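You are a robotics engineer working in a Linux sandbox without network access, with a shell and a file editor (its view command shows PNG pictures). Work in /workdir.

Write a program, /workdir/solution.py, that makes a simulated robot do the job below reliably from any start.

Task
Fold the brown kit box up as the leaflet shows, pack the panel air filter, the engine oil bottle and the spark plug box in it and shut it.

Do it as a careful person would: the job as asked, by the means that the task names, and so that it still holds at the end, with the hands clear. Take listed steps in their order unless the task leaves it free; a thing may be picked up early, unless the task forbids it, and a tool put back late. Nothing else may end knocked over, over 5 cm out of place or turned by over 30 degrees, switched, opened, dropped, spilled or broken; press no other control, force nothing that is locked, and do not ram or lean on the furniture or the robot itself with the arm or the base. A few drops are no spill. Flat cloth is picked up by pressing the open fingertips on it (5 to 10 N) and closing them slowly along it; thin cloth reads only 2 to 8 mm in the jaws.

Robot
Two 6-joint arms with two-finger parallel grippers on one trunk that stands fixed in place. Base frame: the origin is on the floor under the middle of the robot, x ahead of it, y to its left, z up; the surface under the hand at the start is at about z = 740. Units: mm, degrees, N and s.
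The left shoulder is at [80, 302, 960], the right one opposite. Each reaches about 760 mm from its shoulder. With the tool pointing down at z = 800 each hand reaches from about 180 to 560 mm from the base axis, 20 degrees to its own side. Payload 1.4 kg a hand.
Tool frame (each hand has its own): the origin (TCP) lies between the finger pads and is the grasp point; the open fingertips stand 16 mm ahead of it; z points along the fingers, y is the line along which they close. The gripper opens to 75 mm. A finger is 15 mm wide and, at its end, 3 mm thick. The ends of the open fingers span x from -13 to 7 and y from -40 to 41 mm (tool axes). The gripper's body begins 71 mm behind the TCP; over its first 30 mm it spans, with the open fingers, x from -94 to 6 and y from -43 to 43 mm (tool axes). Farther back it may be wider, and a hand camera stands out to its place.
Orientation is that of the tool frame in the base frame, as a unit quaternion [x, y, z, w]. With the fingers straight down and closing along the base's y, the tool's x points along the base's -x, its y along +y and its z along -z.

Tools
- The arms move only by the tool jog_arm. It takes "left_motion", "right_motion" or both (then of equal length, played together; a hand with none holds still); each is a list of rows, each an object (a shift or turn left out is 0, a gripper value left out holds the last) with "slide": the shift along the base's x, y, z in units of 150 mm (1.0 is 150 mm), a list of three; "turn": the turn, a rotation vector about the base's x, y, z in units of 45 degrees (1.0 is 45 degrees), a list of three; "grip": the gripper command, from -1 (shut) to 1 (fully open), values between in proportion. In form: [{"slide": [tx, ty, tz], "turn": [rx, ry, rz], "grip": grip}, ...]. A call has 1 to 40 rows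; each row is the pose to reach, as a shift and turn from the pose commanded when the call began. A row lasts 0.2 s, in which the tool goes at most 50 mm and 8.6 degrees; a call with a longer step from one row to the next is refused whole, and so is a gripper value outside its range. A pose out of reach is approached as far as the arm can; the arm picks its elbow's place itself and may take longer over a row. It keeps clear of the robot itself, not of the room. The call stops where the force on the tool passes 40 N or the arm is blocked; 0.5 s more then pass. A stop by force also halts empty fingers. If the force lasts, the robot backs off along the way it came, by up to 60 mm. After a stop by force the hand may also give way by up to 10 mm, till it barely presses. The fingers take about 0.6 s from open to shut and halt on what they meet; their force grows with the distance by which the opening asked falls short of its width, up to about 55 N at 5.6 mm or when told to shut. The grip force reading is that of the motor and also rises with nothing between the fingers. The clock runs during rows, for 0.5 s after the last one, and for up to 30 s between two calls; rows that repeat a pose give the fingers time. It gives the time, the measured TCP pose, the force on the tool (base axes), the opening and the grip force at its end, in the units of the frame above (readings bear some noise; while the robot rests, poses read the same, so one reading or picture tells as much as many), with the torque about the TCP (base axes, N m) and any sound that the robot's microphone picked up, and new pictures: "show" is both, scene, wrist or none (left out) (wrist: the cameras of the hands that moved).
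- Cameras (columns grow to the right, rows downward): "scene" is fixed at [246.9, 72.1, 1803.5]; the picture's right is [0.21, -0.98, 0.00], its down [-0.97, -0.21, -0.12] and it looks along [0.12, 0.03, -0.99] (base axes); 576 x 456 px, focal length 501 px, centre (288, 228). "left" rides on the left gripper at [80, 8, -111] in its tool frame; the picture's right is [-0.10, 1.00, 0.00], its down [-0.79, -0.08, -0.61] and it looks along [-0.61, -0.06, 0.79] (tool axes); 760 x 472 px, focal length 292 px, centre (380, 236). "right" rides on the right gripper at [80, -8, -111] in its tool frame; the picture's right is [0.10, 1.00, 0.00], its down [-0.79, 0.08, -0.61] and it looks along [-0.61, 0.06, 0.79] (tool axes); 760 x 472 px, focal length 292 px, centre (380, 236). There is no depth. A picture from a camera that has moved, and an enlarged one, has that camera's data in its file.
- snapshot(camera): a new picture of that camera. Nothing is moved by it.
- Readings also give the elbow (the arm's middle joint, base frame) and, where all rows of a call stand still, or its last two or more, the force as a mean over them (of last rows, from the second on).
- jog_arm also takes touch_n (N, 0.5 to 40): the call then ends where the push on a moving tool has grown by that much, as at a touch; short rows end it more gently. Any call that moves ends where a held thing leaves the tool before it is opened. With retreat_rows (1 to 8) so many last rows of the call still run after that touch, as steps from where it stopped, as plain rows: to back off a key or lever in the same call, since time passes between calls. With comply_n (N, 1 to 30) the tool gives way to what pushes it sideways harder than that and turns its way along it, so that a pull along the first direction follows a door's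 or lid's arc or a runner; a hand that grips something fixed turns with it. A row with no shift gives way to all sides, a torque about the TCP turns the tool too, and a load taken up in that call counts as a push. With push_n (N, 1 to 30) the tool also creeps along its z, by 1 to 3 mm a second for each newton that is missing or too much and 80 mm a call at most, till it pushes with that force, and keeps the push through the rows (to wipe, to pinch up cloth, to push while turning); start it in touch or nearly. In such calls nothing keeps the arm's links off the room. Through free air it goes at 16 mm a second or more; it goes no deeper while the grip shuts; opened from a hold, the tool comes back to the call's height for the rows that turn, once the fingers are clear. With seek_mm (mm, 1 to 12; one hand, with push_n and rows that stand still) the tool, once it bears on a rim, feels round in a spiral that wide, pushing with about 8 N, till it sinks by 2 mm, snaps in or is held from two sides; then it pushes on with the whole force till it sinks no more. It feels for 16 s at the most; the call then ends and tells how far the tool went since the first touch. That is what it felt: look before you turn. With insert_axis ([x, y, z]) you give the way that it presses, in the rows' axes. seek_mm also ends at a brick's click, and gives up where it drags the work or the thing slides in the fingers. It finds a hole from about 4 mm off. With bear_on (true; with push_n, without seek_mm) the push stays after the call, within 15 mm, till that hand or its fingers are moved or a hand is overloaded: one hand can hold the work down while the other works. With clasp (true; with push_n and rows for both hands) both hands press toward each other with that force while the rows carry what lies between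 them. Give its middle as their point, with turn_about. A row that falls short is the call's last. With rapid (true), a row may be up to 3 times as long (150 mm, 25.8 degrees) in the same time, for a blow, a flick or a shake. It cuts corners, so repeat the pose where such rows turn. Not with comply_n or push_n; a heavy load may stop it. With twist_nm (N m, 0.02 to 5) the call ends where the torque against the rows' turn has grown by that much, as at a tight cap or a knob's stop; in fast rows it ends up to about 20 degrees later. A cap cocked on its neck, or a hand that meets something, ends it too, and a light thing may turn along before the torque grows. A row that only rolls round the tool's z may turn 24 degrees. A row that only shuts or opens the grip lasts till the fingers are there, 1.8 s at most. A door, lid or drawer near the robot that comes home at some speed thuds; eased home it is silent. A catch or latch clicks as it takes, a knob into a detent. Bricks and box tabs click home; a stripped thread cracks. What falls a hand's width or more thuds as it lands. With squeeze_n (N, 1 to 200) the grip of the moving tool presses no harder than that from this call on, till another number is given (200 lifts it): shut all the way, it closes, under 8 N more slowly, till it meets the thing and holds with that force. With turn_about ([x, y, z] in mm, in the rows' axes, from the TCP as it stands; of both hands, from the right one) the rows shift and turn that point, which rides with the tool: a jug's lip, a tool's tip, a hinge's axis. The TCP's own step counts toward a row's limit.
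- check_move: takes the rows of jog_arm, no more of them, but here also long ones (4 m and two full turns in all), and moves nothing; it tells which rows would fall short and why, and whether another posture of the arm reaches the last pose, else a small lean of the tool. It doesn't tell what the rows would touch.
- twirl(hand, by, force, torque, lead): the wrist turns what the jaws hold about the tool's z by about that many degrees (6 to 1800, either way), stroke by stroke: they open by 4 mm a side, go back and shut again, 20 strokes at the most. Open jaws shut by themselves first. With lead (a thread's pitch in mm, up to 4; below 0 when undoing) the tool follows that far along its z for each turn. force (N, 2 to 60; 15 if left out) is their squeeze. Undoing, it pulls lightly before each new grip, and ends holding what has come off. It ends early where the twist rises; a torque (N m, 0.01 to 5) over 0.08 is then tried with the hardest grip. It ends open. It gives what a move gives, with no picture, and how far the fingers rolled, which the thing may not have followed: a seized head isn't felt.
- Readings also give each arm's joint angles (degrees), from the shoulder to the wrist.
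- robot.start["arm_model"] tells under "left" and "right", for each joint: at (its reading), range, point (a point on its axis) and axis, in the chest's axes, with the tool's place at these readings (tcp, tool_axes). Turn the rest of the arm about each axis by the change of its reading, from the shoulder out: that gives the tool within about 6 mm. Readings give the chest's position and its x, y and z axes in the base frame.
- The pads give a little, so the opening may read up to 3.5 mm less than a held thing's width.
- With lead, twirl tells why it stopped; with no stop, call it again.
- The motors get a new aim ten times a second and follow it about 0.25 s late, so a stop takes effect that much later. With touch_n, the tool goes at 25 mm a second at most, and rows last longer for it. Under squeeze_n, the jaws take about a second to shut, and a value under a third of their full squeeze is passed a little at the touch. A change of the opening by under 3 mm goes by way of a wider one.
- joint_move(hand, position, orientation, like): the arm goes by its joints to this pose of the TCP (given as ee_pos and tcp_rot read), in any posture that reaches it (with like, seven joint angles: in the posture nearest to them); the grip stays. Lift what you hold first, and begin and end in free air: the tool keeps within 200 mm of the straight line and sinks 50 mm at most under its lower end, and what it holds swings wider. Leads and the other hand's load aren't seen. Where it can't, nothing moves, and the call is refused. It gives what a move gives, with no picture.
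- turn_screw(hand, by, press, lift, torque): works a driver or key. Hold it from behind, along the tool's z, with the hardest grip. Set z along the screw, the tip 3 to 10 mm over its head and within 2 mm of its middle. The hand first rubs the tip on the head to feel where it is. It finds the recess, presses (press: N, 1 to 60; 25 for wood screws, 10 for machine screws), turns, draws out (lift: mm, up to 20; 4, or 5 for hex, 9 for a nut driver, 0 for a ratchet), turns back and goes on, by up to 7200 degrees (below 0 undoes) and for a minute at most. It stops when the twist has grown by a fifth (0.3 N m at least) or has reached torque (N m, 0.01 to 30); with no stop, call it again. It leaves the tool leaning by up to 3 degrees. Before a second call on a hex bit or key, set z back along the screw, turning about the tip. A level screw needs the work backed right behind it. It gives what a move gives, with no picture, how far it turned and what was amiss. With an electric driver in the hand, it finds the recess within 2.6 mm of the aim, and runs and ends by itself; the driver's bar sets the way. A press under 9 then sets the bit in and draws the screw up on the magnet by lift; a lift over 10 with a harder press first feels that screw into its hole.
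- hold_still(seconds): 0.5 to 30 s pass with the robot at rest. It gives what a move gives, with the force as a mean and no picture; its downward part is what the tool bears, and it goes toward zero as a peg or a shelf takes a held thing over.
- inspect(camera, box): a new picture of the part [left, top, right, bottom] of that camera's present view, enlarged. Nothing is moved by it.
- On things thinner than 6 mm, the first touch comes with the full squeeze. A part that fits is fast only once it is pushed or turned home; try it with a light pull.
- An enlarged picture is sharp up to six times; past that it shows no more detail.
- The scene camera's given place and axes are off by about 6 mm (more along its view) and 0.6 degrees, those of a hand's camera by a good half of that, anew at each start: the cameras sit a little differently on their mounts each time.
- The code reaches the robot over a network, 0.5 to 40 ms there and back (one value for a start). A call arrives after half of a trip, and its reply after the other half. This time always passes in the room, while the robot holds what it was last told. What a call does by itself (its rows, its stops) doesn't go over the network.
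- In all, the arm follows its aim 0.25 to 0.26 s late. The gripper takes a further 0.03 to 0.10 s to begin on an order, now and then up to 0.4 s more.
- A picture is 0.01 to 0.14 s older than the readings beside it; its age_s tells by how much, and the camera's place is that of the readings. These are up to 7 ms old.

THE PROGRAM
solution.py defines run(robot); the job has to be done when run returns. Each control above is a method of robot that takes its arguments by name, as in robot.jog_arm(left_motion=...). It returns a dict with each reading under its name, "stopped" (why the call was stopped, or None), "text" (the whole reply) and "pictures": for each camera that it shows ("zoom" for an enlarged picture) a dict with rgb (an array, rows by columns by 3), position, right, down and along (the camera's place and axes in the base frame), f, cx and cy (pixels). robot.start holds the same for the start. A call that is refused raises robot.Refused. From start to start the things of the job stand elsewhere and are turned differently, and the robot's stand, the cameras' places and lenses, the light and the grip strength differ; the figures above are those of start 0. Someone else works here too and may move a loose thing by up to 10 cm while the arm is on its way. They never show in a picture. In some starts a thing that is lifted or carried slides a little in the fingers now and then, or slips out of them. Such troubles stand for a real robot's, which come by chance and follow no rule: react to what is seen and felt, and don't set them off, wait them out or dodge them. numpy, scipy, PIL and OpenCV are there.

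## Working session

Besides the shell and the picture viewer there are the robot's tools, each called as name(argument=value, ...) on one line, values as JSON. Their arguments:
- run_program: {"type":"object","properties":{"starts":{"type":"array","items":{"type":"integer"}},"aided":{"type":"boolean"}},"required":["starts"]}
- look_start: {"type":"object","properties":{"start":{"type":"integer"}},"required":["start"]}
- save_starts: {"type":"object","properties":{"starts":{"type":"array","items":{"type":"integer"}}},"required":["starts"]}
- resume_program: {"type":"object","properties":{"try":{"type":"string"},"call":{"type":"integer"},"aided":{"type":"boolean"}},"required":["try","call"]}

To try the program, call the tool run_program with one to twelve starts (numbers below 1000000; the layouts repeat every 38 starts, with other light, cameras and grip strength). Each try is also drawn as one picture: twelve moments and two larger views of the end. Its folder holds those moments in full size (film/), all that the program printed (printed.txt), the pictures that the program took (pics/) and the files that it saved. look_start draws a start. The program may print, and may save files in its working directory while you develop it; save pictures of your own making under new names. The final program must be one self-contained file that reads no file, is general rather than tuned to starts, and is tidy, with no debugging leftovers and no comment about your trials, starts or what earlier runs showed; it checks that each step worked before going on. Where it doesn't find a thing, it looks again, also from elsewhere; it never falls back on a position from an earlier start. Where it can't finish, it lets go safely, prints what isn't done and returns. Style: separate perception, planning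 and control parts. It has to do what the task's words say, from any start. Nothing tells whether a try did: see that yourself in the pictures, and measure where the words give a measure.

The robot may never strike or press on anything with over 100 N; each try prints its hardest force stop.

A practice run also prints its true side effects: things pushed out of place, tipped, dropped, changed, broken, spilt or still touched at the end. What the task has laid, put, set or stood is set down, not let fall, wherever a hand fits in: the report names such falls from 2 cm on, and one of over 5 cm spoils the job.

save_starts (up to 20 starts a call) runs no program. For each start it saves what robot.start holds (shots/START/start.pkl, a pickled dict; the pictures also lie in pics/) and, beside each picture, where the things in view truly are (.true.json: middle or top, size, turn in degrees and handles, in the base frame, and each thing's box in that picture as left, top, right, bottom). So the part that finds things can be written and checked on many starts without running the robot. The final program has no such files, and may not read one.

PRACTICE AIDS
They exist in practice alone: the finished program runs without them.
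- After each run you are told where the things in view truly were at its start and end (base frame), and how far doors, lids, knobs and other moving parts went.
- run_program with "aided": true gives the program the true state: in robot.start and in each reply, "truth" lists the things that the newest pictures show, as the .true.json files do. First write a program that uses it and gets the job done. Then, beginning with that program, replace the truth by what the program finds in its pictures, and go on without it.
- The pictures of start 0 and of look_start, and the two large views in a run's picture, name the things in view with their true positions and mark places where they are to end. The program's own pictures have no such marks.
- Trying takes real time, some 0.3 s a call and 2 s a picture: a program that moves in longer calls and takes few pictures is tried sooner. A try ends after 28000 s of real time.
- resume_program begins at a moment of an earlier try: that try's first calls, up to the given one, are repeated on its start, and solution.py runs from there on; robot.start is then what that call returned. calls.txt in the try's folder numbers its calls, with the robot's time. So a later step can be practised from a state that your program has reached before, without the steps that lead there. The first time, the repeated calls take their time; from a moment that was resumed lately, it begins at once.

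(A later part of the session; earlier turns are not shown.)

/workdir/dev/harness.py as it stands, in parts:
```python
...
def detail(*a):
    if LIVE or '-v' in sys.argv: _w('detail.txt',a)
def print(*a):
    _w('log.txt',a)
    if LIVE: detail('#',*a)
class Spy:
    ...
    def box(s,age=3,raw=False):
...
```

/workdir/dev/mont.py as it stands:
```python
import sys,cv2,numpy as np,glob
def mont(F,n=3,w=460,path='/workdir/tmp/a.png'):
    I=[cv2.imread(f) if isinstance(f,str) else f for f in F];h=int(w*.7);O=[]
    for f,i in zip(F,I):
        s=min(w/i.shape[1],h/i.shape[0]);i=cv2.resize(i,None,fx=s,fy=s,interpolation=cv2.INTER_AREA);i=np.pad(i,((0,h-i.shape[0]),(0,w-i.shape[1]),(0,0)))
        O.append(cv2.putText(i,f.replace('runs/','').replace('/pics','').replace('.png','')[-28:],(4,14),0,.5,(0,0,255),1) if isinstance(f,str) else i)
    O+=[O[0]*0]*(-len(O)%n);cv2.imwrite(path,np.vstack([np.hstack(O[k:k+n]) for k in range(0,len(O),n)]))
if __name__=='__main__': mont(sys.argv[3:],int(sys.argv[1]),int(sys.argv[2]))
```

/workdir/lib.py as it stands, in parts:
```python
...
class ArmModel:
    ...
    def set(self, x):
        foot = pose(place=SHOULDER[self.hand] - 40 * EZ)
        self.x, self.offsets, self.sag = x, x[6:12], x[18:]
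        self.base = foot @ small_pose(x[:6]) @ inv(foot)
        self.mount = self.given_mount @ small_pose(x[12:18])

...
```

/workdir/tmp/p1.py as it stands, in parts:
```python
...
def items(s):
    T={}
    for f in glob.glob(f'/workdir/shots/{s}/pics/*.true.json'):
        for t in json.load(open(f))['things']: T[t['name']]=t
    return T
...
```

```bash
cd /workdir; cat > lg <<'E'
#!/usr/bin/env python3
import sys,glob,re
pat=sys.argv[1] if len(sys.argv)>1 else sorted(glob.glob('/workdir/runs/*'))[-1].split('/')[-1][:3]
show=sys.argv[2] if len(sys.argv)>2 else 'roll|wings|tuck the'
AB={'move the (\\w+) (\\w+) .*':r'park-\2','slide.*':'slide','pry the (\\w+).*':r'pry-\1','fold the (\\w+) wall up':r'\1','turn the box.*':'carry','fold the (\\w)\\w+ ears in':r'ears-\1','roll the (\\w).*':r'roll-\1','pack the \\w+ (\\w+).*':r'pack-\1','fold the wings.*':'wings','tuck the.*':'tuck'}
for d in sorted(glob.glob(f'/workdir/runs/{pat}*')):
    o='== '+d.split('/')[-1];step='';seen=set()
    for l in open(d+'/log.txt').read().split('\n'):
        m=re.match(r'(\d+) \d+s (.*)',l)
        if m:
            step=n=m[2]
            for a,b in AB.items(): n=re.sub('^'+a,b,n)
            o+=f' {m[1]}:{n}'
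        elif l.startswith((' true',' est')):
            e=re.search(r'err \((.*),(.*),(.*)\) (.*) \S+s',l)
            if re.search(show,step): o+=' {'+re.sub(r' [LR][FB]e=(8[7-9]|9\d|10\d)\b','',l[5:]).strip()+'}'
            elif e and (max(abs(float(v)) for v in e.groups()[:3])>2 or re.search(r'=-?\d\d',e[4])): o+=' {'+e[0]+'}'
        elif 'hardest press' in l or l.startswith('frame') or not l: pass
        else:
            l=re.sub(r'Trying to [^:]*: |\(the readings.*|; the commanded.*|, approached as far as the arm can','',l).strip();k=re.sub(r'[\d.]+','',l)
            o+=f' [{l[:150]}]' if k not in seen or 'click' in l else '' if 'NOTE' in l else ' [same]';seen.add(k)
    print(o)
E
./lg 076_start25; ./lg 076_start4 xx | cut -c1-700; R=runs/076_start; python3 dev/mont.py 3 500 $(ls ${R}4/film/*|head -2|tail -1) ${R}4/pics/003_scene.png $(ls ${R}4/pics/*left.png | sed -n 10p) $(ls ${R}25/film/*|tail -1) ${R}25/pics/000_left.png $(ls ${R}18/film/*|tail -2|head -1)
```

```text
== 076_start25 61:park-oil 77:park-plug 93:park-air [NOTE 94 the left forearm leant on something, up to 6 N] [stopped (left hand): the force on the tool passed its limit at 40 N] [While the left hand withdrew: stopped in row 5 (left hand): the arm was blocked] [While the left hand withdrew: stopped in row 3 (left hand): the arm was blocked (forearm on something outside)] 103:park-air [stopped (left hand): the arm was blocked] [same] [NOTE 107 left hand out of reach row 3 (row 3: joint 4 at its end (1 is at the shoulder); short by 15.0 mm and 0.0 degrees)] [same] 113:park-air [same] [same] [same] 123:park-air 132:park-air 141:park-air [Not done: stopped (left hand): the arm was blocked (forearm on something outside)] [same] [same] [EXC run:1748 run:1621 withdraw:891 rest:814 swing:808 Mishap('stopped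 (left hand): the arm was blocked] [end call 156 clock 140 real 211]
== 076_start4 [NOTE 1 the left forearm leant on something, up to 18 N] 59:park-oil 75:slide 89:slide 102:pry-front 122:pry-lid 142:back 170:front 188:carry 199:ears-l 218:ears-r 237:roll-l [NOTE 248 left hand out of reach row 3 (row 3: the arm would meet the other arm; short by 21.0 mm and 0.0 degrees)] [left hand out of reach] 259:roll-l [same] 278:roll-l [same] 301:roll-l [same] 320:roll-l [Not done: could not roll the left side wall over.] [end call 320 clock 447 real 785]
```

View /workdir/tmp/a.png

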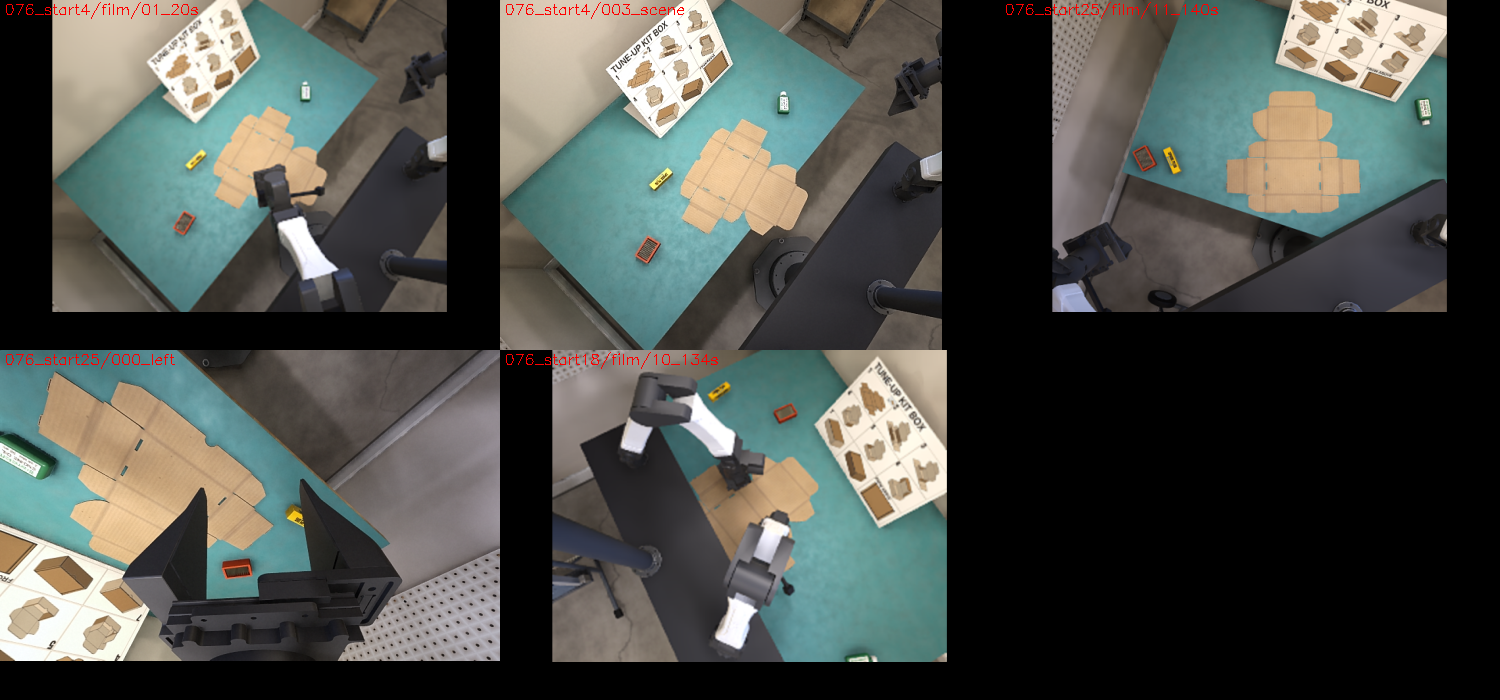

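```bash
cd /workdir; cat > dt <<'E'
#!/bin/bash
# ./dt run from to
awk -v a=$2 -v b=$3 '$1~/^[0-9]+$/{n=$1} n>=a&&n<=b' /workdir/runs/$1/detail.txt | grep -v "hardest\|^# true" | sed 's/fold_side_wall/fsw/;s/; the commanded.*//' | cut -c1-${W:-170}
E
chmod +x dt; ./dt 076_start26 264 289; ./dt 076_start37 308 318;  ./dt 076_start37 333 344; ./dt 076_start9 308 315
```

```text
264 clamp_back_ear r[24 84 17]F[0 0 0]o2.1 
265 fsw r[25 85 18]F[0 -1 -4]o2.1 B=88
266 right_front_wall SW l[-69 42 99]F[0 -1 -2]o0.0 r[25 85 18]F[1 0 -5]o2.1 
267 right_front_wall l[-60 43 29]F[3 -1 -1]o8.4 r[25 85 18]F[1 -1 -5]o2.1 F=83
268 right_front_wall l[-58 42 30]F[-1 1 0]o2.3 r[25 85 18]F[1 -1 -6]o2.1 F=89
269 right_front_wall l[-58 43 29]F[1 0 -1]o40.3 r[25 85 18]F[1 -1 -6]o2.1 F=84
270 right_front_wall l[-59 43 111]F[1 0 1]o40.3 r[25 85 18]F[2 -1 -6]o2.1 
271 fsw SW l[-1 250 60]F[0 0 0]o40.3 r[24 85 18]F[1 -1 -6]o2.1 
272 fsw l[0 239 10]F[0 -1 -1]o0.0 r[24 90 30]F[-2 2 0]o2.1 Ro=2 B=84 x=423 z=757 tilt=6
273 fsw l[-1 199 10]F[-2 -1 4]o0.0 r[24 90 31]F[-2 2 0]o2.1 
274 fsw l[-1 200 9]F[-2 -1 2]o0.0 r[24 85 17]F[2 -1 -9]o2.1 B=88 Lo=8 Li=4 Lt=4 x=426 z=742 tilt=0
275 fsw l[1 71 43]F[3 -2 -6]o48.1 r[25 85 17]F[1 0 -7]o2.1 RBe=100 LFe=104 Lo=91 Li=50 Lt=67 x=422 y=-3 yaw=-88
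276 fsw l[5 77 31]F[1 0 -5]o29.2 r[25 85 17]F[2 0 -8]o2.1 LFe=92 Li=54 Lt=92 LBe=93
277 fsw l[5 83 31]F[-2 1 -2]o16.8 r[25 86 17]F[1 -1 -8]o2.1 Li=82 Lt=83
 STOP 278 stopped in row 1 (left hand): the held thing left the tool
278 fsw l[7 85 33]F[1 0 1]o13.2 r[27 85 19]F[0 -1 -1]o2.1 LFe=90 Lo=89 Li=103 Lt=69 LBe=90 x=424
279 fsw l[7 85 33]F[1 -1 0]o11.1 r[27 85 19]F[0 0 -1]o2.1 Li=105
280 fsw l[9 85 14]F[0 0 -8]o11.1 r[27 86 19]F[1 0 -2]o2.1 Li=108
281 fsw l[-1 90 7]F[1 0 -2]o30.0 r[27 86 19]F[1 0 -2]o2.1 
282 lock_side_wall l[-2 90 71]F[3 -1 0]o30.0 r[27 85 19]F[0 0 -1]o2.1 Ro=0 RBe=98 LFe=88 Lo=56 Li=61 Lt=47 y=-1
283 lock_side_wall l[-2 90 71]F[2 -1 0]o0.0 r[27 85 19]F[0 0 -1]o2.1 Lo=50
284 lock_side_wall l[-32 120 129]F[-3 1 0]o0.0 r[27 85 19]F[0 1 -1]o2.1 yaw=-90
285 leave l[-33 121 128]F[-3 1 1]o0.0 r[26 84 19]F[-1 1 0]o2.1 
286 leave l[-33 121 128]F[-2 1 0]o0.0 r[23 85 17]F[-1 1 1]o36.1 B=78
287 leave l[-33 121 128]F[-2 2 0]o0.0 r[-4 82 94]F[-3 2 2]o36.1 lid=-4
288 rest SW r[-5 82 94]F[-1 0 1]o36.1 
289 rest SW 
# 292 392s roll the left side wall over
308 fsw l[2 69 46]F[5 -2 -10]o47.9 r[27 85 18]F[3 -1 -9]o2.1 LFe=112 Lo=91 RBe=103 Lt=63 LBe=112 Li=49 x=412 y=-10 yaw=-84
309 fsw l[5 78 31]F[-1 2 -2]o29.4 r[27 86 18]F[0 1 -8]o2.1 LFe=89 Lo=88 Lt=74 LBe=90 Li=77
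310 fsw l[5 83 30]F[-2 3 1]o15.8 r[27 86 18]F[0 0 -8]o2.1 Lt=77 Li=92
 STOP 311 stopped in row 1 (left hand): the held thing left the tool
311 fsw l[8 86 31]F[-1 0 0]o10.5 r[30 85 21]F[0 0 -1]o2.1 Lo=90 Lt=69 Li=110 x=415 y=-8 yaw=-86
312 fsw l[8 86 31]F[0 0 0]o10.5 r[29 85 20]F[0 -1 -1]o2.1 
313 fsw l[8 85 16]F[0 -1 -7]o10.5 r[29 85 20]F[2 0 -2]o2.1 Lt=76 Li=104
314 fsw l[-2 88 7]F[1 -1 -3]o29.6 r[29 85 20]F[1 0 -2]o2.1 
315 lock_side_wall l[-3 89 71]F[3 -2 0]o29.6 r[29 85 20]F[1 -2 -2]o2.1 RBe=99 Lw=-2 x=419 y=-4 yaw=-89
316 lock_side_wall l[-2 89 71]F[3 -2 0]o0.0 r[29 85 20]F[1 0 -2]o2.1 
# NOTE 317 heard click, click
317 lock_side_wall l[-31 118 127]F[-2 2 0]o0.0 r[29 85 20]F[0 -1 -2]o2.1 Lt=83
318 leave l[-31 118 127]F[-3 1 0]o0.0 r[28 85 20]F[-2 2 1]o2.1 
333 fsw l[8 92 21]F[1 1 -15]o9.0 r[0 73 43]F[4 -2 -7]o48.1 RFe=107 Ro=91 Rt=64 Ri=52 RBe=108
334 fsw l[8 92 21]F[4 -1 -15]o9.0 r[3 80 29]F[2 0 -4]o29.0 F=86 RFe=91 Rt=94 Ri=54 RBe=92
335 fsw l[8 92 21]F[5 -2 -15]o9.0 r[2 85 30]F[0 0 -2]o17.6 Rt=86 Ri=78
336 fsw l[8 92 21]F[3 -1 -16]o9.0 r[3 87 31]F[-3 1 0]o12.8 Rt=72 Ri=100
337 fsw l[8 92 21]F[4 -2 -15]o9.0 r[3 87 31]F[0 0 -1]o12.6 Ro=89 RBe=90
338 fsw l[8 92 21]F[4 -3 -16]o9.0 r[7 87 13]F[2 -1 -7]o13.4 Ri=104
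339 fsw l[8 92 21]F[3 -2 -16]o9.0 r[8 86 14]F[0 1 0]o30.4 RFe=89 Rt=68 Ri=96
340 lock_side_wall l[8 92 21]F[3 0 -14]o9.0 r[-1 90 71]F[3 -2 -1]o30.2 Ro=56 Rt=49 Ri=59
341 lock_side_wall l[8 92 21]F[3 -1 -15]o9.0 r[-1 90 72]F[3 -2 0]o0.0 Ro=51
342 lock_side_wall l[8 92 21]F[2 -2 -16]o9.0 r[-30 120 130]F[-3 1 0]o0.0 
343 leave l[9 92 23]F[0 1 -2]o9.0 r[-30 120 130]F[-2 0 0]o0.0 
344 leave l[9 92 22]F[1 0 -2]o35.9 r[-30 120 130]F[-2 1 0]o0.0 
308 fsw l[2 70 43]F[1 0 -4]o47.9 r[26 87 18]F[1 -2 -7]o2.1 RBe=99 LFe=106 Lo=91 Lt=65 LBe=104 Li=51 x=416 y=7 yaw=-87
309 fsw l[4 78 29]F[1 1 -4]o29.2 r[26 86 18]F[3 -3 -7]o2.1 LFe=91 Lo=89 Lt=92 LBe=92 Li=56
310 fsw l[4 83 30]F[-2 2 0]o17.2 r[26 85 18]F[3 -2 -9]o2.1 Lt=85 Li=81
 STOP 311 stopped in row 1 (left hand): the held thing left the tool
311 fsw l[6 85 31]F[0 1 0]o13.7 r[28 85 20]F[0 0 -1]o2.1 Lt=70 LBe=90 Li=103 x=418
312 fsw l[6 85 31]F[1 -1 -1]o10.8 r[28 85 20]F[0 -1 -1]o2.1 Li=107
 STOP 313 stopped in row 5 (right hand): the force on the tool passed its limit at 40 N (the readings are from after the
313 fsw l[8 87 23]F[-2 2 -1]o8.8 r[28 84 21]F[1 0 -1]o2.1 Li=110
# Trying to roll the left side wall over: stopped in row 5 (right hand): the force on the tool passed its limit at 40 N (the readings are from after the stop)
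314 withdraw l[8 85 25]F[-1 2 1]o19.1 r[28 84 21]F[0 0 0]o2.1 LFe=89 Li=98 y=9
315 withdraw l[-23 86 76]F[-1 1 2]o29.2 r[28 83 21]F[0 0 0]o2.1 RBe=104 Lo=55 Lt=47 Li=61 x=409 y=4 yaw=-83
```

```bash
cd /workdir; wc -l src/*; cat mk; cat src/a_geometry.py src/b_arm.py
```

```text
  105 src/a_geometry.py
  138 src/b_arm.py
   93 src/c_box.py
  207 src/d_see.py
    4 src/e_fit.py
  191 src/f_plan.py
  268 src/g_control.py
  526 src/h_skills.py
   89 src/i_job.py
 1621 total
#!/bin/bash
# usage: ./mk 'python settings' [extra files]   |   ./mk final
cd /workdir
if [ "$1" = final ]; then cat src/*.py > solution.py; else s="$1"; shift; (cat src/*.py dev/harness.py "$@"; echo "$s") > solution.py; fi
(cat src/*.py dev/harness.py dev/geom.py) > lib.py
python3 -c "import solution" && python3 -m pyflakes solution.py 2>/dev/null | head
"""Folds the kit box from its flat blank, packs the three service parts and shuts the lid.

The parts below are: models (geometry, arm, box), perception, planning, control (arms, skills) and the job.
Units are mm, degrees, N and s. A pose is a 4 x 4 matrix, in the base frame unless something else is said.
"""
import collections
import itertools
import re
from typing import NamedTuple

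import cv2
import numpy as np
from scipy.optimize import least_squares
from scipy.spatial.transform import Rotation

# ======================================================================================================
# Models: geometry
# ======================================================================================================

EX, EY, EZ = np.eye(3)
TABLE = 740.0


def sin(degrees):
    return np.sin(np.radians(degrees))


def cos(degrees):
    return np.cos(np.radians(degrees))


def unit(v):
    return v / (np.linalg.norm(v, axis=-1, keepdims=True) + 1e-9)


def rotvec(v):
    return cv2.Rodrigues(np.asarray(v, float))[0]


def rot(axis, degrees):
    return rotvec(np.asarray(axis, float) * np.radians(degrees))


def log_rot(R):
    return Rotation.from_matrix(R).as_rotvec()


def pose(R=np.eye(3), place=(0, 0, 0)):
    T = np.eye(4)
    T[:3, :3], T[:3, 3] = R, place
    return T


def inv(T):
    return pose(T[:3, :3].T, -T[:3, :3].T @ T[:3, 3])


def apply(T, points):
    return np.asarray(points, float) @ T[:3, :3].T + T[:3, 3]


def hinge(point, axis, degrees):
    R = rot(axis, degrees)
    return pose(R, point - R @ np.asarray(point, float))


def planar(x, y, yaw, z=0.0):
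    return pose(rot(EZ, yaw), [x, y, z])


def yaw_of(T):
    return np.degrees(np.arctan2(T[1, 0], T[0, 0]))


def raised(T, height):
    return pose(place=height * EZ) @ T


def drawn_back(T, distance):
    return T @ pose(place=-distance * EZ)


def small_pose(x):
    return pose(rotvec(np.radians(x[3:6])), x[:3])


def pose_gap(A, B):
    """The shift and the turn from A to B, in A's axes."""
    D = inv(A) @ B
    return np.r_[D[:3, 3], np.degrees(log_rot(D[:3, :3]))]


def apart(A, B):
    """The distance and the angle between two poses."""
    return np.linalg.norm(pose_gap(A, B).reshape(2, 3), axis=1)


def blend(A, B, t):
    return A @ small_pose(t * pose_gap(A, B))


def at_height(points, z=0.0):
    return np.concatenate([points, np.full(np.shape(points)[:-1] + (1,), z)], axis=-1)


# ======================================================================================================
# Models: the arms
# ======================================================================================================

HANDS = ("left", "right")
SIDE = {"left": 1.0, "right": -1.0}
SHOULDER = {hand: np.array([60, 300 * s, 960]) for hand, s in SIDE.items()}
DOWN = np.diag([-1.0, 1.0, -1.0])
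TIP = (0, 0, 16)
JOINT_LOW = np.array([-148, -88, 25, -88, 2, -110.0])
JOINT_HIGH = np.array([173, 118, 175, 88, 178, 110.0])
JOINT_ZERO = np.array([0, 0, 90, 0, 90, 0.0])
JOINT_POINTS = np.array([[0, 0, 0], [20, 0, 0], [20, 0, 264], [265, 0, 324], [339, 0, 324], [374.3, 0, 324]])
LINK_MASSES = ((1, 1.5, (20, 0, 132)), (2, 1.0, (140, 0, 318)), (3, 0.47, (320, 0, 360)),
               (4, 0.4, (342, 0, 326)), (5, 0.7, (420, 0, 320)))
MOTOR_GIVE = np.array([0.17, 0.15, 0.11, 3.4, 4.3, 4.8])  # degrees per N m, seen in the readings
LINK_GIVE = np.array([0.12, 0.03, 0.10, 0.35, 0.4, 0.45])  # degrees per N m, not seen in them
DEAD_BAND = np.array([0.08, 0.18, 0.16, 0.3, 0.33, 0.35])  # degrees by which friction holds a joint back
HAND_CORNERS = np.array([(x, y * s, z) for s in (1, -1) for x, y, z in (
    (6, 0, 16), (6, 45, -55), (-94, 45, -55), (-94, 45, -101), (6, 45, -101), (97, 22, -104), (97, 22, -134),
    (-10, 35, -190))], float)


def other(hand):
    return HANDS[hand == "left"]


def tool_at(R, place, point=TIP):
    """The pose of the tool, turned by R, that brings one of its points to a place."""
    return pose(R, np.asarray(place, float) - R @ np.asarray(point, float))


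def joint_axes(hand):
    return np.array([-SIDE[hand] * EZ, EY, EY, EY, SIDE[hand] * EZ, -SIDE[hand] * EX])


def link_poses(hand, q):
    turns = map(hinge, JOINT_POINTS + SHOULDER[hand], joint_axes(hand), q - JOINT_ZERO)
    return list(itertools.accumulate(turns, np.matmul))


def forward(hand, q):
    return link_poses(hand, q)[-1] @ pose(np.c_[-EZ, EY, EX], SHOULDER[hand] + [505.3, 0, 280])


def inverse(hand, T):
    """The joint angles for a pose of the tool, or None where it is out of reach."""
    s = SIDE[hand]
    wrist = apply(T, [-44, 0, -166.3]) - SHOULDER[hand]
    heading = np.degrees(np.arctan2(wrist[1], wrist[0]))
    R = rot(EZ, -heading) @ T[:3, :3]
    swing = np.degrees(np.arcsin(np.clip(R[1, 2], -1, 1)))
    pitch = np.degrees(np.arctan2(-R[2, 2], R[0, 2]))
    rest = rot(EZ, -swing) @ rot(EY, -pitch) @ R
    roll = np.degrees(np.arctan2(rest[2, 1], rest[1, 1]))
    out, up = np.hypot(wrist[0], wrist[1]) - 20 - 74 * cos(pitch), wrist[2] + 74 * sin(pitch)
    upper, fore, span = 264.0, np.hypot(245, 60), np.hypot(out, up)
    if not abs(upper - fore) < span < upper + fore:
        return None
    lean = np.degrees(np.arctan2(out, up) - np.arccos((upper**2 + span**2 - fore**2) / (2 * upper * span)))
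    elbow = np.degrees(np.arccos((span**2 - upper**2 - fore**2) / (2 * upper * fore)) + np.arctan2(60, 245))
    return np.array([-s * heading, lean, elbow, pitch - lean - elbow + 90, 90 + s * swing, -s * roll])


def joint_lines(hand, links):
    points = [apply(link, point) for link, point in zip(links, JOINT_POINTS + SHOULDER[hand])]
    return np.array(points), np.array([link[:3, :3] @ axis for link, axis in zip(links, joint_axes(hand))])


def joint_torques(hand, q, wrench):
    """The joint torques (N m) that match a force and a torque (N mm) at the TCP."""
    points, axes = joint_lines(hand, link_poses(hand, q))
    return np.c_[np.cross(axes, forward(hand, q)[:3, 3] - points), axes] @ wrench / 1000


def gravity_torques(hand, q):
    links = link_poses(hand, q)
    points, axes = joint_lines(hand, links)
    torques, borne, moment = np.zeros(6), 0.0, np.zeros(3)
    for j, mass, centre in LINK_MASSES[::-1]:
        borne += mass
        moment += mass * apply(links[j], SHOULDER[hand] + centre)
        lever = moment - borne * points[j]
        torques[j] = 9.81e-3 * (lever[0] * axes[j, 1] - lever[1] * axes[j, 0])
    return torques


class ArmModel:
    """Where an arm's tool and camera truly are for given motor readings, learnt from views of the blank.

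    The parameters are the shoulder's pose, the joints' offsets, the camera's mount and the joints' sag.
    """
    MEAN = np.r_[np.zeros(18), 0, 0.02, 0.06, 0.4, 0.3, 0]
    SPREAD = np.r_[20, 20, 10, 1, 1, 0.3, 2, 1, 1, 4, 4, 4, 4, 4, 6, 0.35, 0.35, 0.35, 0.01, 0.02, 0.04, 0.1, 0.2, 0.01]
    PLAY = np.array([0, 0, 0, 0.08, 0.08, 0])
    VIEW_NOISE = np.array([0.5, 0.5, 0.4, 0.12, 0.12, 0.12])

    def __init__(self, hand, given_mount):
        self.hand, self.given_mount = hand, given_mount
        self.set(self.MEAN)

    def set(self, x):
        foot = pose(place=SHOULDER[self.hand] - 40 * EZ)
        self.x, self.offsets, self.sag = x, x[6:12], x[18:]
        self.base = foot @ small_pose(x[:6]) @ inv(foot)
        self.mount = self.given_mount @ small_pose(x[12:18])

    def bend(self, torques):
        return self.offsets + self.sag * torques + self.PLAY * np.tanh(torques / 0.03)

    def tool(self, q, torques=None):
        torques = gravity_torques(self.hand, q) if torques is None else torques
        return self.base @ forward(self.hand, q + self.bend(torques))

    def joints(self, T):
        q = inverse(self.hand, inv(self.base) @ T)
        return None if q is None else q - self.bend(gravity_torques(self.hand, q - self.offsets))

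    def reaches(self, T, margin=5):
        """Whether a pose lies within the joints' ranges and keeps the hand off the robot's own base plate."""
        q = inverse(self.hand, inv(self.base) @ T)
        if q is None or min(*(q - self.offsets - JOINT_LOW), *(JOINT_HIGH - q + self.offsets)) < margin:
            return False
        corners = apply(inv(self.base) @ T, HAND_CORNERS)
        return np.hypot((corners[:, 0] - 150).clip(0), (abs(corners[:, 2] - 830) - 45).clip(0)).min() > 25

    def learn(self, views):
        """Fits the parameters to pairs of joint readings and measured camera poses."""
        loads = [gravity_torques(self.hand, q) for q, _ in views]

        def misfit(x):
            self.set(x)
            gaps = [pose_gap(self.tool(q, load), camera @ inv(self.mount)) for (q, camera), load in zip(views, loads)]
            return np.r_[np.ravel(gaps / self.VIEW_NOISE), (x - self.MEAN) / self.SPREAD]

        self.set(least_squares(misfit, self.x + 1e-3, method="lm", x_scale=self.SPREAD).x)
```

```bash
cd /workdir; cat src/c_box.py src/e_fit.py src/g_control.py
```

```text
# ======================================================================================================
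# Models: the box and the parts
# ======================================================================================================
# The box's frame lies in the middle of its floor, x toward its right wall and y toward the lid.

CARD = 2.8
WALL, LID, TUCK = 58.0, 114.5, 52.3
WALL_UP, EAR_IN = 58, 80  # the least angles of a wall that is up and of an ear that is in


class Panel(NamedTuple):
    parent: str
    crease: tuple
    axis: np.ndarray
    outline: np.ndarray


def mirrored(half):
    return np.array(half + [(-x, y) for x, y in half[::-1]], float)


def build_panels():
    notched = [(4, -107), (9.7, -112.3), (11.2, -117.4), (90, -117.4), (90, -59)]
    rounded = [(77.8, 231.5), (77.8, 262), (75.8, 270), (70.3, 278), (63.7, 282.2), (56, 283.8)]
    panels = {"floor": Panel("", (0, 0, 0), EX, mirrored([(93.2, -59), (93.2, 59)])),
              "front": Panel("floor", (0, -59, 0), -EX, mirrored(notched)),
              "back": Panel("floor", (0, 59, 0), EX, mirrored([(90, 59), (90, 117)])),
              "lid": Panel("back", (0, 117, 0), EX, mirrored([(82, 117), (82, 231.5)])),
              "tuck": Panel("lid", (0, 231.5, 0), EX, mirrored(rounded))}
    ear = [(90, 62.7), (141.4, 62.7), (145.3, 66.4), (145.3, 99.4), (120, 113.4), (90, 115.3)]
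    wing = [(82, 120.3), (91, 121.8), (98.5, 125.4), (107, 132.4), (115.6, 142.3), (123.2, 154), (131.3, 168.5),
            (131.3, 208.4), (82, 226)]
    for side, s in (("left ", -1), ("right ", 1)):
        for name, parent, x, outline in (
                ("front ear", "front", 90, [(x, -y) for x, y in ear[::-1]]),
                ("back ear", "back", 90, ear),
                ("wing", "lid", 82, wing),
                ("outer", "floor", 93.2, [(93.2, -60.7), (151.2, -60.7), (151.2, 60.7), (93.2, 60.7)]),
                ("rim", side + "outer", 151.2, [(151.2, -56.6), (158, -56.6), (158, 56.6), (151.2, 56.6)]),
                ("inner", side + "rim", 158, [(158, -56.6), (214.9, -53.4), (214.9, 53.4), (158, 56.6)])):
            panels[side + name] = Panel(parent, (s * x, 0, 0), -s * EY, (np.array(outline, float) * [s, 1])[::s])
    return panels


def build_outline():
    """The cut edge of the flat blank."""
    flank = [(90.5, -117.4), (91.5, -115.3), (120, -113.4), (145.3, -99.4), (145.3, -66.4), (141.4, -62.7),
             (100, -62.7), (100, -60.7), (152.6, -60.7), (152.6, -56.6), (214.9, -53.4), (214.9, -43),
             (218, -40.5), (218, -22), (214.9, -19)]
    return mirrored([(4, -107), (9.7, -112.3), (11.2, -117.4)] + flank + [(x, -y) for x, y in flank[::-1]]
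                    + [(83, 117.6)] + PANELS["right wing"].outline.tolist() + [(82.9, 232.3)]
                    + PANELS["tuck"].outline[:6].tolist())


PANELS = build_panels()
OUTLINE = build_outline()


def panel_poses(box, folds):
    """The pose of each panel, given the angle of each crease; a panel keeps its coordinates of the flat blank."""
    poses = {}
    for name, panel in PANELS.items():
        poses[name] = poses.get(panel.parent, box) @ hinge(panel.crease, panel.axis, folds.get(name, 0))
    return poses


def panel_corners(box, folds):
    return [apply(T, at_height(PANELS[name].outline)) for name, T in panel_poses(box, folds).items()]


def gape_of(folds):
    """The angle by which the lid stands open."""
    return 181 - folds["back"] - folds["lid"]


def side_stands(folds, side):
    return folds[side + " outer"] > 80


class Part(NamedTuple):
    """A thing to pack: its coloured body, the length of its cap, and its place to the left in the box."""
    name: str
    size: tuple
    rounding: float
    cap: float
    slot: float


PARTS = (Part("panel air filter", (72, 48, 20), 6, 0, 44),
         Part("engine oil bottle", (70, 44, 24), 10, 18, -46),
         Part("spark plug box", (85, 24, 24), 3, 0, -2))


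def fit_box(pictures, box, folds, expected):
    return box, {**folds, **expected}


# ======================================================================================================
# Control: moving the arms and looking
# ======================================================================================================

class Mishap(Exception):
    """A step could not go on as planned."""


class Arms:
    """Moves the soft arms along paths of aims, making up for their sag, their friction and the forces asked."""

    def __init__(self, robot):
        self.robot, self.reply, self.clicks = robot, robot.start, 0
        self.model, self.command, self.goal, self.lead = {}, {}, {}, {}
        for hand in HANDS:
            self.model[hand] = ArmModel(hand, inv(self.reading(hand)) @ camera_pose(robot.start["pictures"][hand]))
            self.rebase(hand, 75)

    def reading(self, hand):
        return pose(Rotation.from_quat(self.reply[hand + "_tcp_rot"]).as_matrix(), self.reply[hand + "_ee_pos"])

    def joints(self, hand):
        q = inverse(hand, self.reading(hand))
        return np.delete(self.reply[hand + "_joint angles"], 2) if q is None else q

    def force(self, hand):
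        return np.array(self.reply.get(hand + "_mean force", self.reply[hand + "_wrist_force"]))

    def opening(self, hand):
        return self.reply[hand + "_opening"]

    def where(self, hand):
        return self.model[hand].tool(self.joints(hand))

    def rebase(self, hand, opening):
        """Starts afresh from where the arm has come to rest."""
        self.command[hand], self.goal[hand] = self.reading(hand), Aim(self.where(hand), opening=opening)
        self.lead[hand] = self.joints(hand), np.zeros(6)

    def order(self, hand, aim):
        """The pose to command so that the tool gets to its aim."""
        q = self.model[hand].joints(aim.T)
        if q is None:
            raise Mishap(f"a place is out of the {hand} hand's reach")
        before, lead = self.lead[hand]
        lead = np.clip(lead + 2 * (q - before), -DEAD_BAND, DEAD_BAND)
        self.lead[hand] = q, lead
        return forward(hand, q + lead + joint_torques(hand, q, aim.wrench) * (MOTOR_GIVE + LINK_GIVE))

    def call(self, control, **arguments):
        try:
            self.reply = control(**arguments)
        except self.robot.Refused as refusal:
            raise Mishap(refusal) from refusal
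        self.clicks += str(self.reply.get("heard")).count("click")
        return self.reply["stopped"]

    def swing(self, hand, T):
        """A long move through free air: by the joints, or in a straight line where the robot finds no such way."""
        command, opening = self.order(hand, Aim(T)), self.goal[hand].opening
        try:
            stop = self.call(self.robot.joint_move, hand=hand, position=command[:3, 3].tolist(),
                             orientation=Rotation.from_matrix(command[:3, :3]).as_quat().tolist(),
                             like=np.insert(self.lead[hand][0], 2, 0).tolist())
        except Mishap:
            self.move({hand: T})
            return
        if stop:
            self.rebase(hand, opening)
            raise Mishap(stop)
        self.command[hand], self.goal[hand] = command, Aim(T, opening=opening)

    def rest(self):
        for hand in HANDS:
            if apart(self.goal[hand].T, REST[hand]).max() > 0.1:
                self.swing(hand, REST[hand])

    def move(self, paths, speed=150.0, settle=0, carrying=False):
        """Moves each hand through its aim or list of aims; the lists of two hands are played in step."""
        rows = self.interpolate(paths, min(speed / 5, 42))
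        rows = {hand: aims + aims[-1:] * settle for hand, aims in rows.items()}
        while all(rows.values()):
            done, stop = self.play({hand: aims[:40] for hand, aims in rows.items()})
            rows = {hand: aims[done:] for hand, aims in rows.items()}
            if stop:
                for hand, aims in rows.items():
                    self.rebase(hand, self.goal[hand].opening)
                    aims[:0] = [self.goal[hand].toward(aim, t) for aim in aims[:1] for t in (0.25, 0.5, 0.75)]
                if carrying or "left the tool" not in stop:
                    raise Mishap(stop)

    def interpolate(self, paths, step):
        rows = {hand: [self.goal[hand]] for hand in paths}
        for aims in zip(*(path if isinstance(path, list) else [path] for path in paths.values())):
            legs = [(done[-1], aim if isinstance(aim, Aim) else Aim(aim)) for done, aim in zip(rows.values(), aims)]
            count = max(start.rows_to(end, step) for start, end in legs)
            for done, (start, end) in zip(rows.values(), legs):
                done += [start.toward(end, (k + 1) / count) for k in range(count)]
        return {hand: done[1:] for hand, done in rows.items()}

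    def play(self, rows):
        """One call of jog_arm. Gives the number of rows done and why it stopped, if it did."""
        orders = {hand: [self.order(hand, aim) for aim in aims] for hand, aims in rows.items()}
        motions = {hand + "_motion": [{"slide": ((T - self.command[hand])[:3, 3] / 150).tolist(),
                                       "turn": (log_rot((T @ inv(self.command[hand]))[:3, :3]) * 4 / np.pi).tolist(),
                                       "grip": aim.opening / 37.5 - 1} for T, aim in zip(orders[hand], aims)]
                   for hand, aims in rows.items()}
        stop = self.call(self.robot.jog_arm, **motions)
        last_row = re.search(r"row (\d+)", stop or "")
        for hand, aims in rows.items():
            done = int(last_row[1]) if last_row else len(aims)
            self.command[hand], self.goal[hand] = orders[hand][done - 1], aims[done - 1]
        return done, stop or next((key for key in self.reply if "out of reach" in key), None)

    def grip(self, hand, opening, squeeze=200):
        stop = self.call(self.robot.jog_arm, squeeze_n=squeeze, **{hand + "_motion": [{"grip": opening / 37.5 - 1}]})
        self.goal[hand].opening = opening
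        if stop:
            self.rebase(hand, opening)

    def pinch(self, hand, what, squeeze=200):
        self.grip(hand, 0, squeeze)
        if not 1.2 < self.opening(hand) < 16:
            raise Mishap(f"the {hand} hand missed {what}")

    def wait(self, seconds):
        self.call(self.robot.hold_still, seconds=seconds)

    def feel_table(self, poses):
        """Lowers the fingertips from just above the given poses; tells how much higher than there the table is."""
        self.move({hand: raised(T, 3) for hand, T in poses.items()}, speed=40)
        free, levels = {hand: self.force(hand)[2] for hand in poses}, {}
        for depth in (2.5, 4.5, 7):
            feeling = [hand for hand in poses if hand not in levels]
            if feeling:
                self.move({hand: raised(poses[hand], -depth) for hand in feeling}, speed=20)
            for hand in feeling:
                push, height = self.force(hand)[2] - free[hand], self.where(hand)[2, 3] - poses[hand][2, 3]
                if push > 3.5 or height + depth > 1.8 or depth == 7:
                    levels[hand] = height + 0.08 * push
        return levels

    def withdraw(self):
        """Lets go of whatever the hands hold and takes them back the way their fingers point."""
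        for hand in HANDS:
            if apart(self.goal[hand].T, REST[hand]).max() > 0.1:
                for retreat in (lambda T: T, lambda T: raised(drawn_back(T, 50), 10), lambda T: raised(T, 90)):
                    try:
                        self.move({hand: Aim(retreat(self.where(hand)), opening=min(self.opening(hand) + 10, 75))},
                                  speed=80, settle=1)
                    except Mishap as mishap:
                        print(f"While the {hand} hand withdrew: {mishap}")
        self.rest()


class World:
    """What is known of the box, the parts and the table, and the looks that keep it up to date."""
    CALIBRATION_VIEWS = ((15, 0, 0), (15, 0, 70), (15, 0, -70), (30, 50, 0), (30, -50, 30), (40, 0, 90), (40, 0, -90))

    def __init__(self, robot):
        self.robot, self.arms = robot, Arms(robot)
        self.lenses = {name: (data["f"], np.array([data["cx"], data["cy"]]))
                       for name, data in robot.start["pictures"].items()}
        self.scene = camera_pose(robot.start["pictures"]["scene"])
        self.box, self.folds, self.table, self.bench = None, dict.fromkeys(PANELS, 0.0), None, None
        self.parts, self.clicks = {}, dict.fromkeys(HANDS, 0)

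    def camera(self, name):
        return self.scene if name == "scene" else self.arms.where(name) @ self.arms.model[name].mount

    def snapshot(self, name):
        return Picture(self.robot.snapshot(camera=name)["pictures"][name], self.camera(name))

    def zoom(self, name, points):
        """An enlarged picture that takes in the given points."""
        camera, (f, centre) = self.camera(name), self.lenses[name]
        seen = apply(inv(camera), points)
        pixels = seen[:, :2] / np.maximum(seen[:, 2:], 1) * f + centre
        low = np.clip(pixels.min(0) - 12, 0, 2 * centre - 40)
        high = np.clip(pixels.max(0) + 12, low + 40, 2 * centre)
        reply = self.robot.inspect(camera=name, box=np.r_[low, high].astype(int).tolist())
        return Picture(reply["pictures"]["zoom"], camera)

    def locate_blank(self):
        self.arms.rest()
        for name in ("scene", *HANDS):
            blank = search_blank(self.snapshot(name), range(0, 360, 4))
            picture = self.zoom("scene", apply(blank, at_height(OUTLINE)))
            blank = fit_blank(picture, blank, (25, 12, 8, 4))
            if blank is not None:
                return blank, picture
        raise Mishap("the flat blank isn't seen")

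    def calibrate(self):
        """Uses the flat blank as a gauge for the scene camera and both arms. Tells whether it lay still."""
        self.box, picture = self.locate_blank()
        scene = fit_camera(picture, self.box, (6, 3), spread=(6, 6, 12, 0.6, 0.6, 0.6))
        self.scene = self.scene if scene is None else scene
        for hand in HANDS:
            self.calibrate_arm(hand)
        shift = -np.mean([model.x[:3] for model in self.arms.model.values()], axis=0) * [1, 1, 0]
        self.scene, gauge = pose(place=shift) @ self.scene, pose(place=shift) @ self.box
        for hand, model in self.arms.model.items():
            model.set(np.r_[model.x[:3] + shift, model.x[3:]])
            self.arms.rebase(hand, 75)
        self.box = self.locate_blank()[0]
        return apart(self.box, gauge).max() < 1.5

    def calibrate_arm(self, hand):
        model, views = self.arms.model[hand], []
        for view in self.CALIBRATION_VIEWS + (None,):
            try:
                self.arms.swing(hand, viewing_pose(model, apply(self.box, [0, 40, 0]), *view) if view else REST[hand])
            except Mishap:
                continue
            self.arms.wait(0.7)
            picture = self.snapshot(hand)
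            if not views:
                rough = search_blank(picture, yaw_of(self.box) + np.arange(-12, 13, 3))
                picture.camera = self.box @ inv(rough) @ picture.camera
            camera = fit_camera(picture, self.box, (40, 25, 12, 6, 3) if view else (6, 3))
            if camera is not None:
                views.append((self.arms.joints(hand), camera))
                model.learn(views)
        if len(views) < 5:
            raise Mishap(f"the {hand} camera saw too little of the blank")

    def look(self, expected):
        """Clears the view and measures the box, starting from the folds that are expected."""
        self.arms.rest()
        folds = {**self.folds, **expected}
        corners = np.concatenate(panel_corners(self.box, folds) + panel_corners(self.box, self.folds))
        pictures = [self.zoom(name, corners) for name in ("scene", *HANDS)]
        self.box, self.folds = fit_box(pictures, self.box, self.folds, expected)

    def survey(self, parts):
        """Finds those of these parts that aren't in the box: from above, or else with the hands' cameras."""
        self.arms.rest()
        halves = [self.zoom("scene", at_height([(x, y * s) for x in (200, 800) for y in (-90, 620)], TABLE))
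                  for s in (1, -1)]
        for part in parts:
            sightings = filter(None, (find_part(picture, part) for picture in halves))
            if any(lies_in_box(picture, part, self.box) for picture in halves):
                self.parts.pop(part, None)
            elif best := min(sightings, key=lambda seen: seen.misfit, default=None):
                self.parts[part] = best
            else:
                self.seek(part)

    def seek(self, part):
        """Looks for a part where it was last seen, in the box, and then all over the table."""
        places = [self.parts[part].pose[:2, 3]] if part in self.parts else []
        places += [self.box[:2, 3]] + [(x, y * s) for s in (1, -1) for x, y in ((350, 330), (620, 250), (480, 560))]
        for x, y in places:
            hand = HANDS[int(y < 0)]
            self.arms.grip(hand, 75)
            self.arms.swing(hand, viewing_pose(self.arms.model[hand], [x, y, TABLE], 5, distance=400))
            picture = self.snapshot(hand)
            self.arms.rest()
            if lies_in_box(picture, part, self.box):
                self.parts.pop(part, None)
                return
            if sighting := find_part(picture, part):
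                self.parts[part] = sighting
                return
        raise Mishap(f"the {part.name} isn't seen")
```

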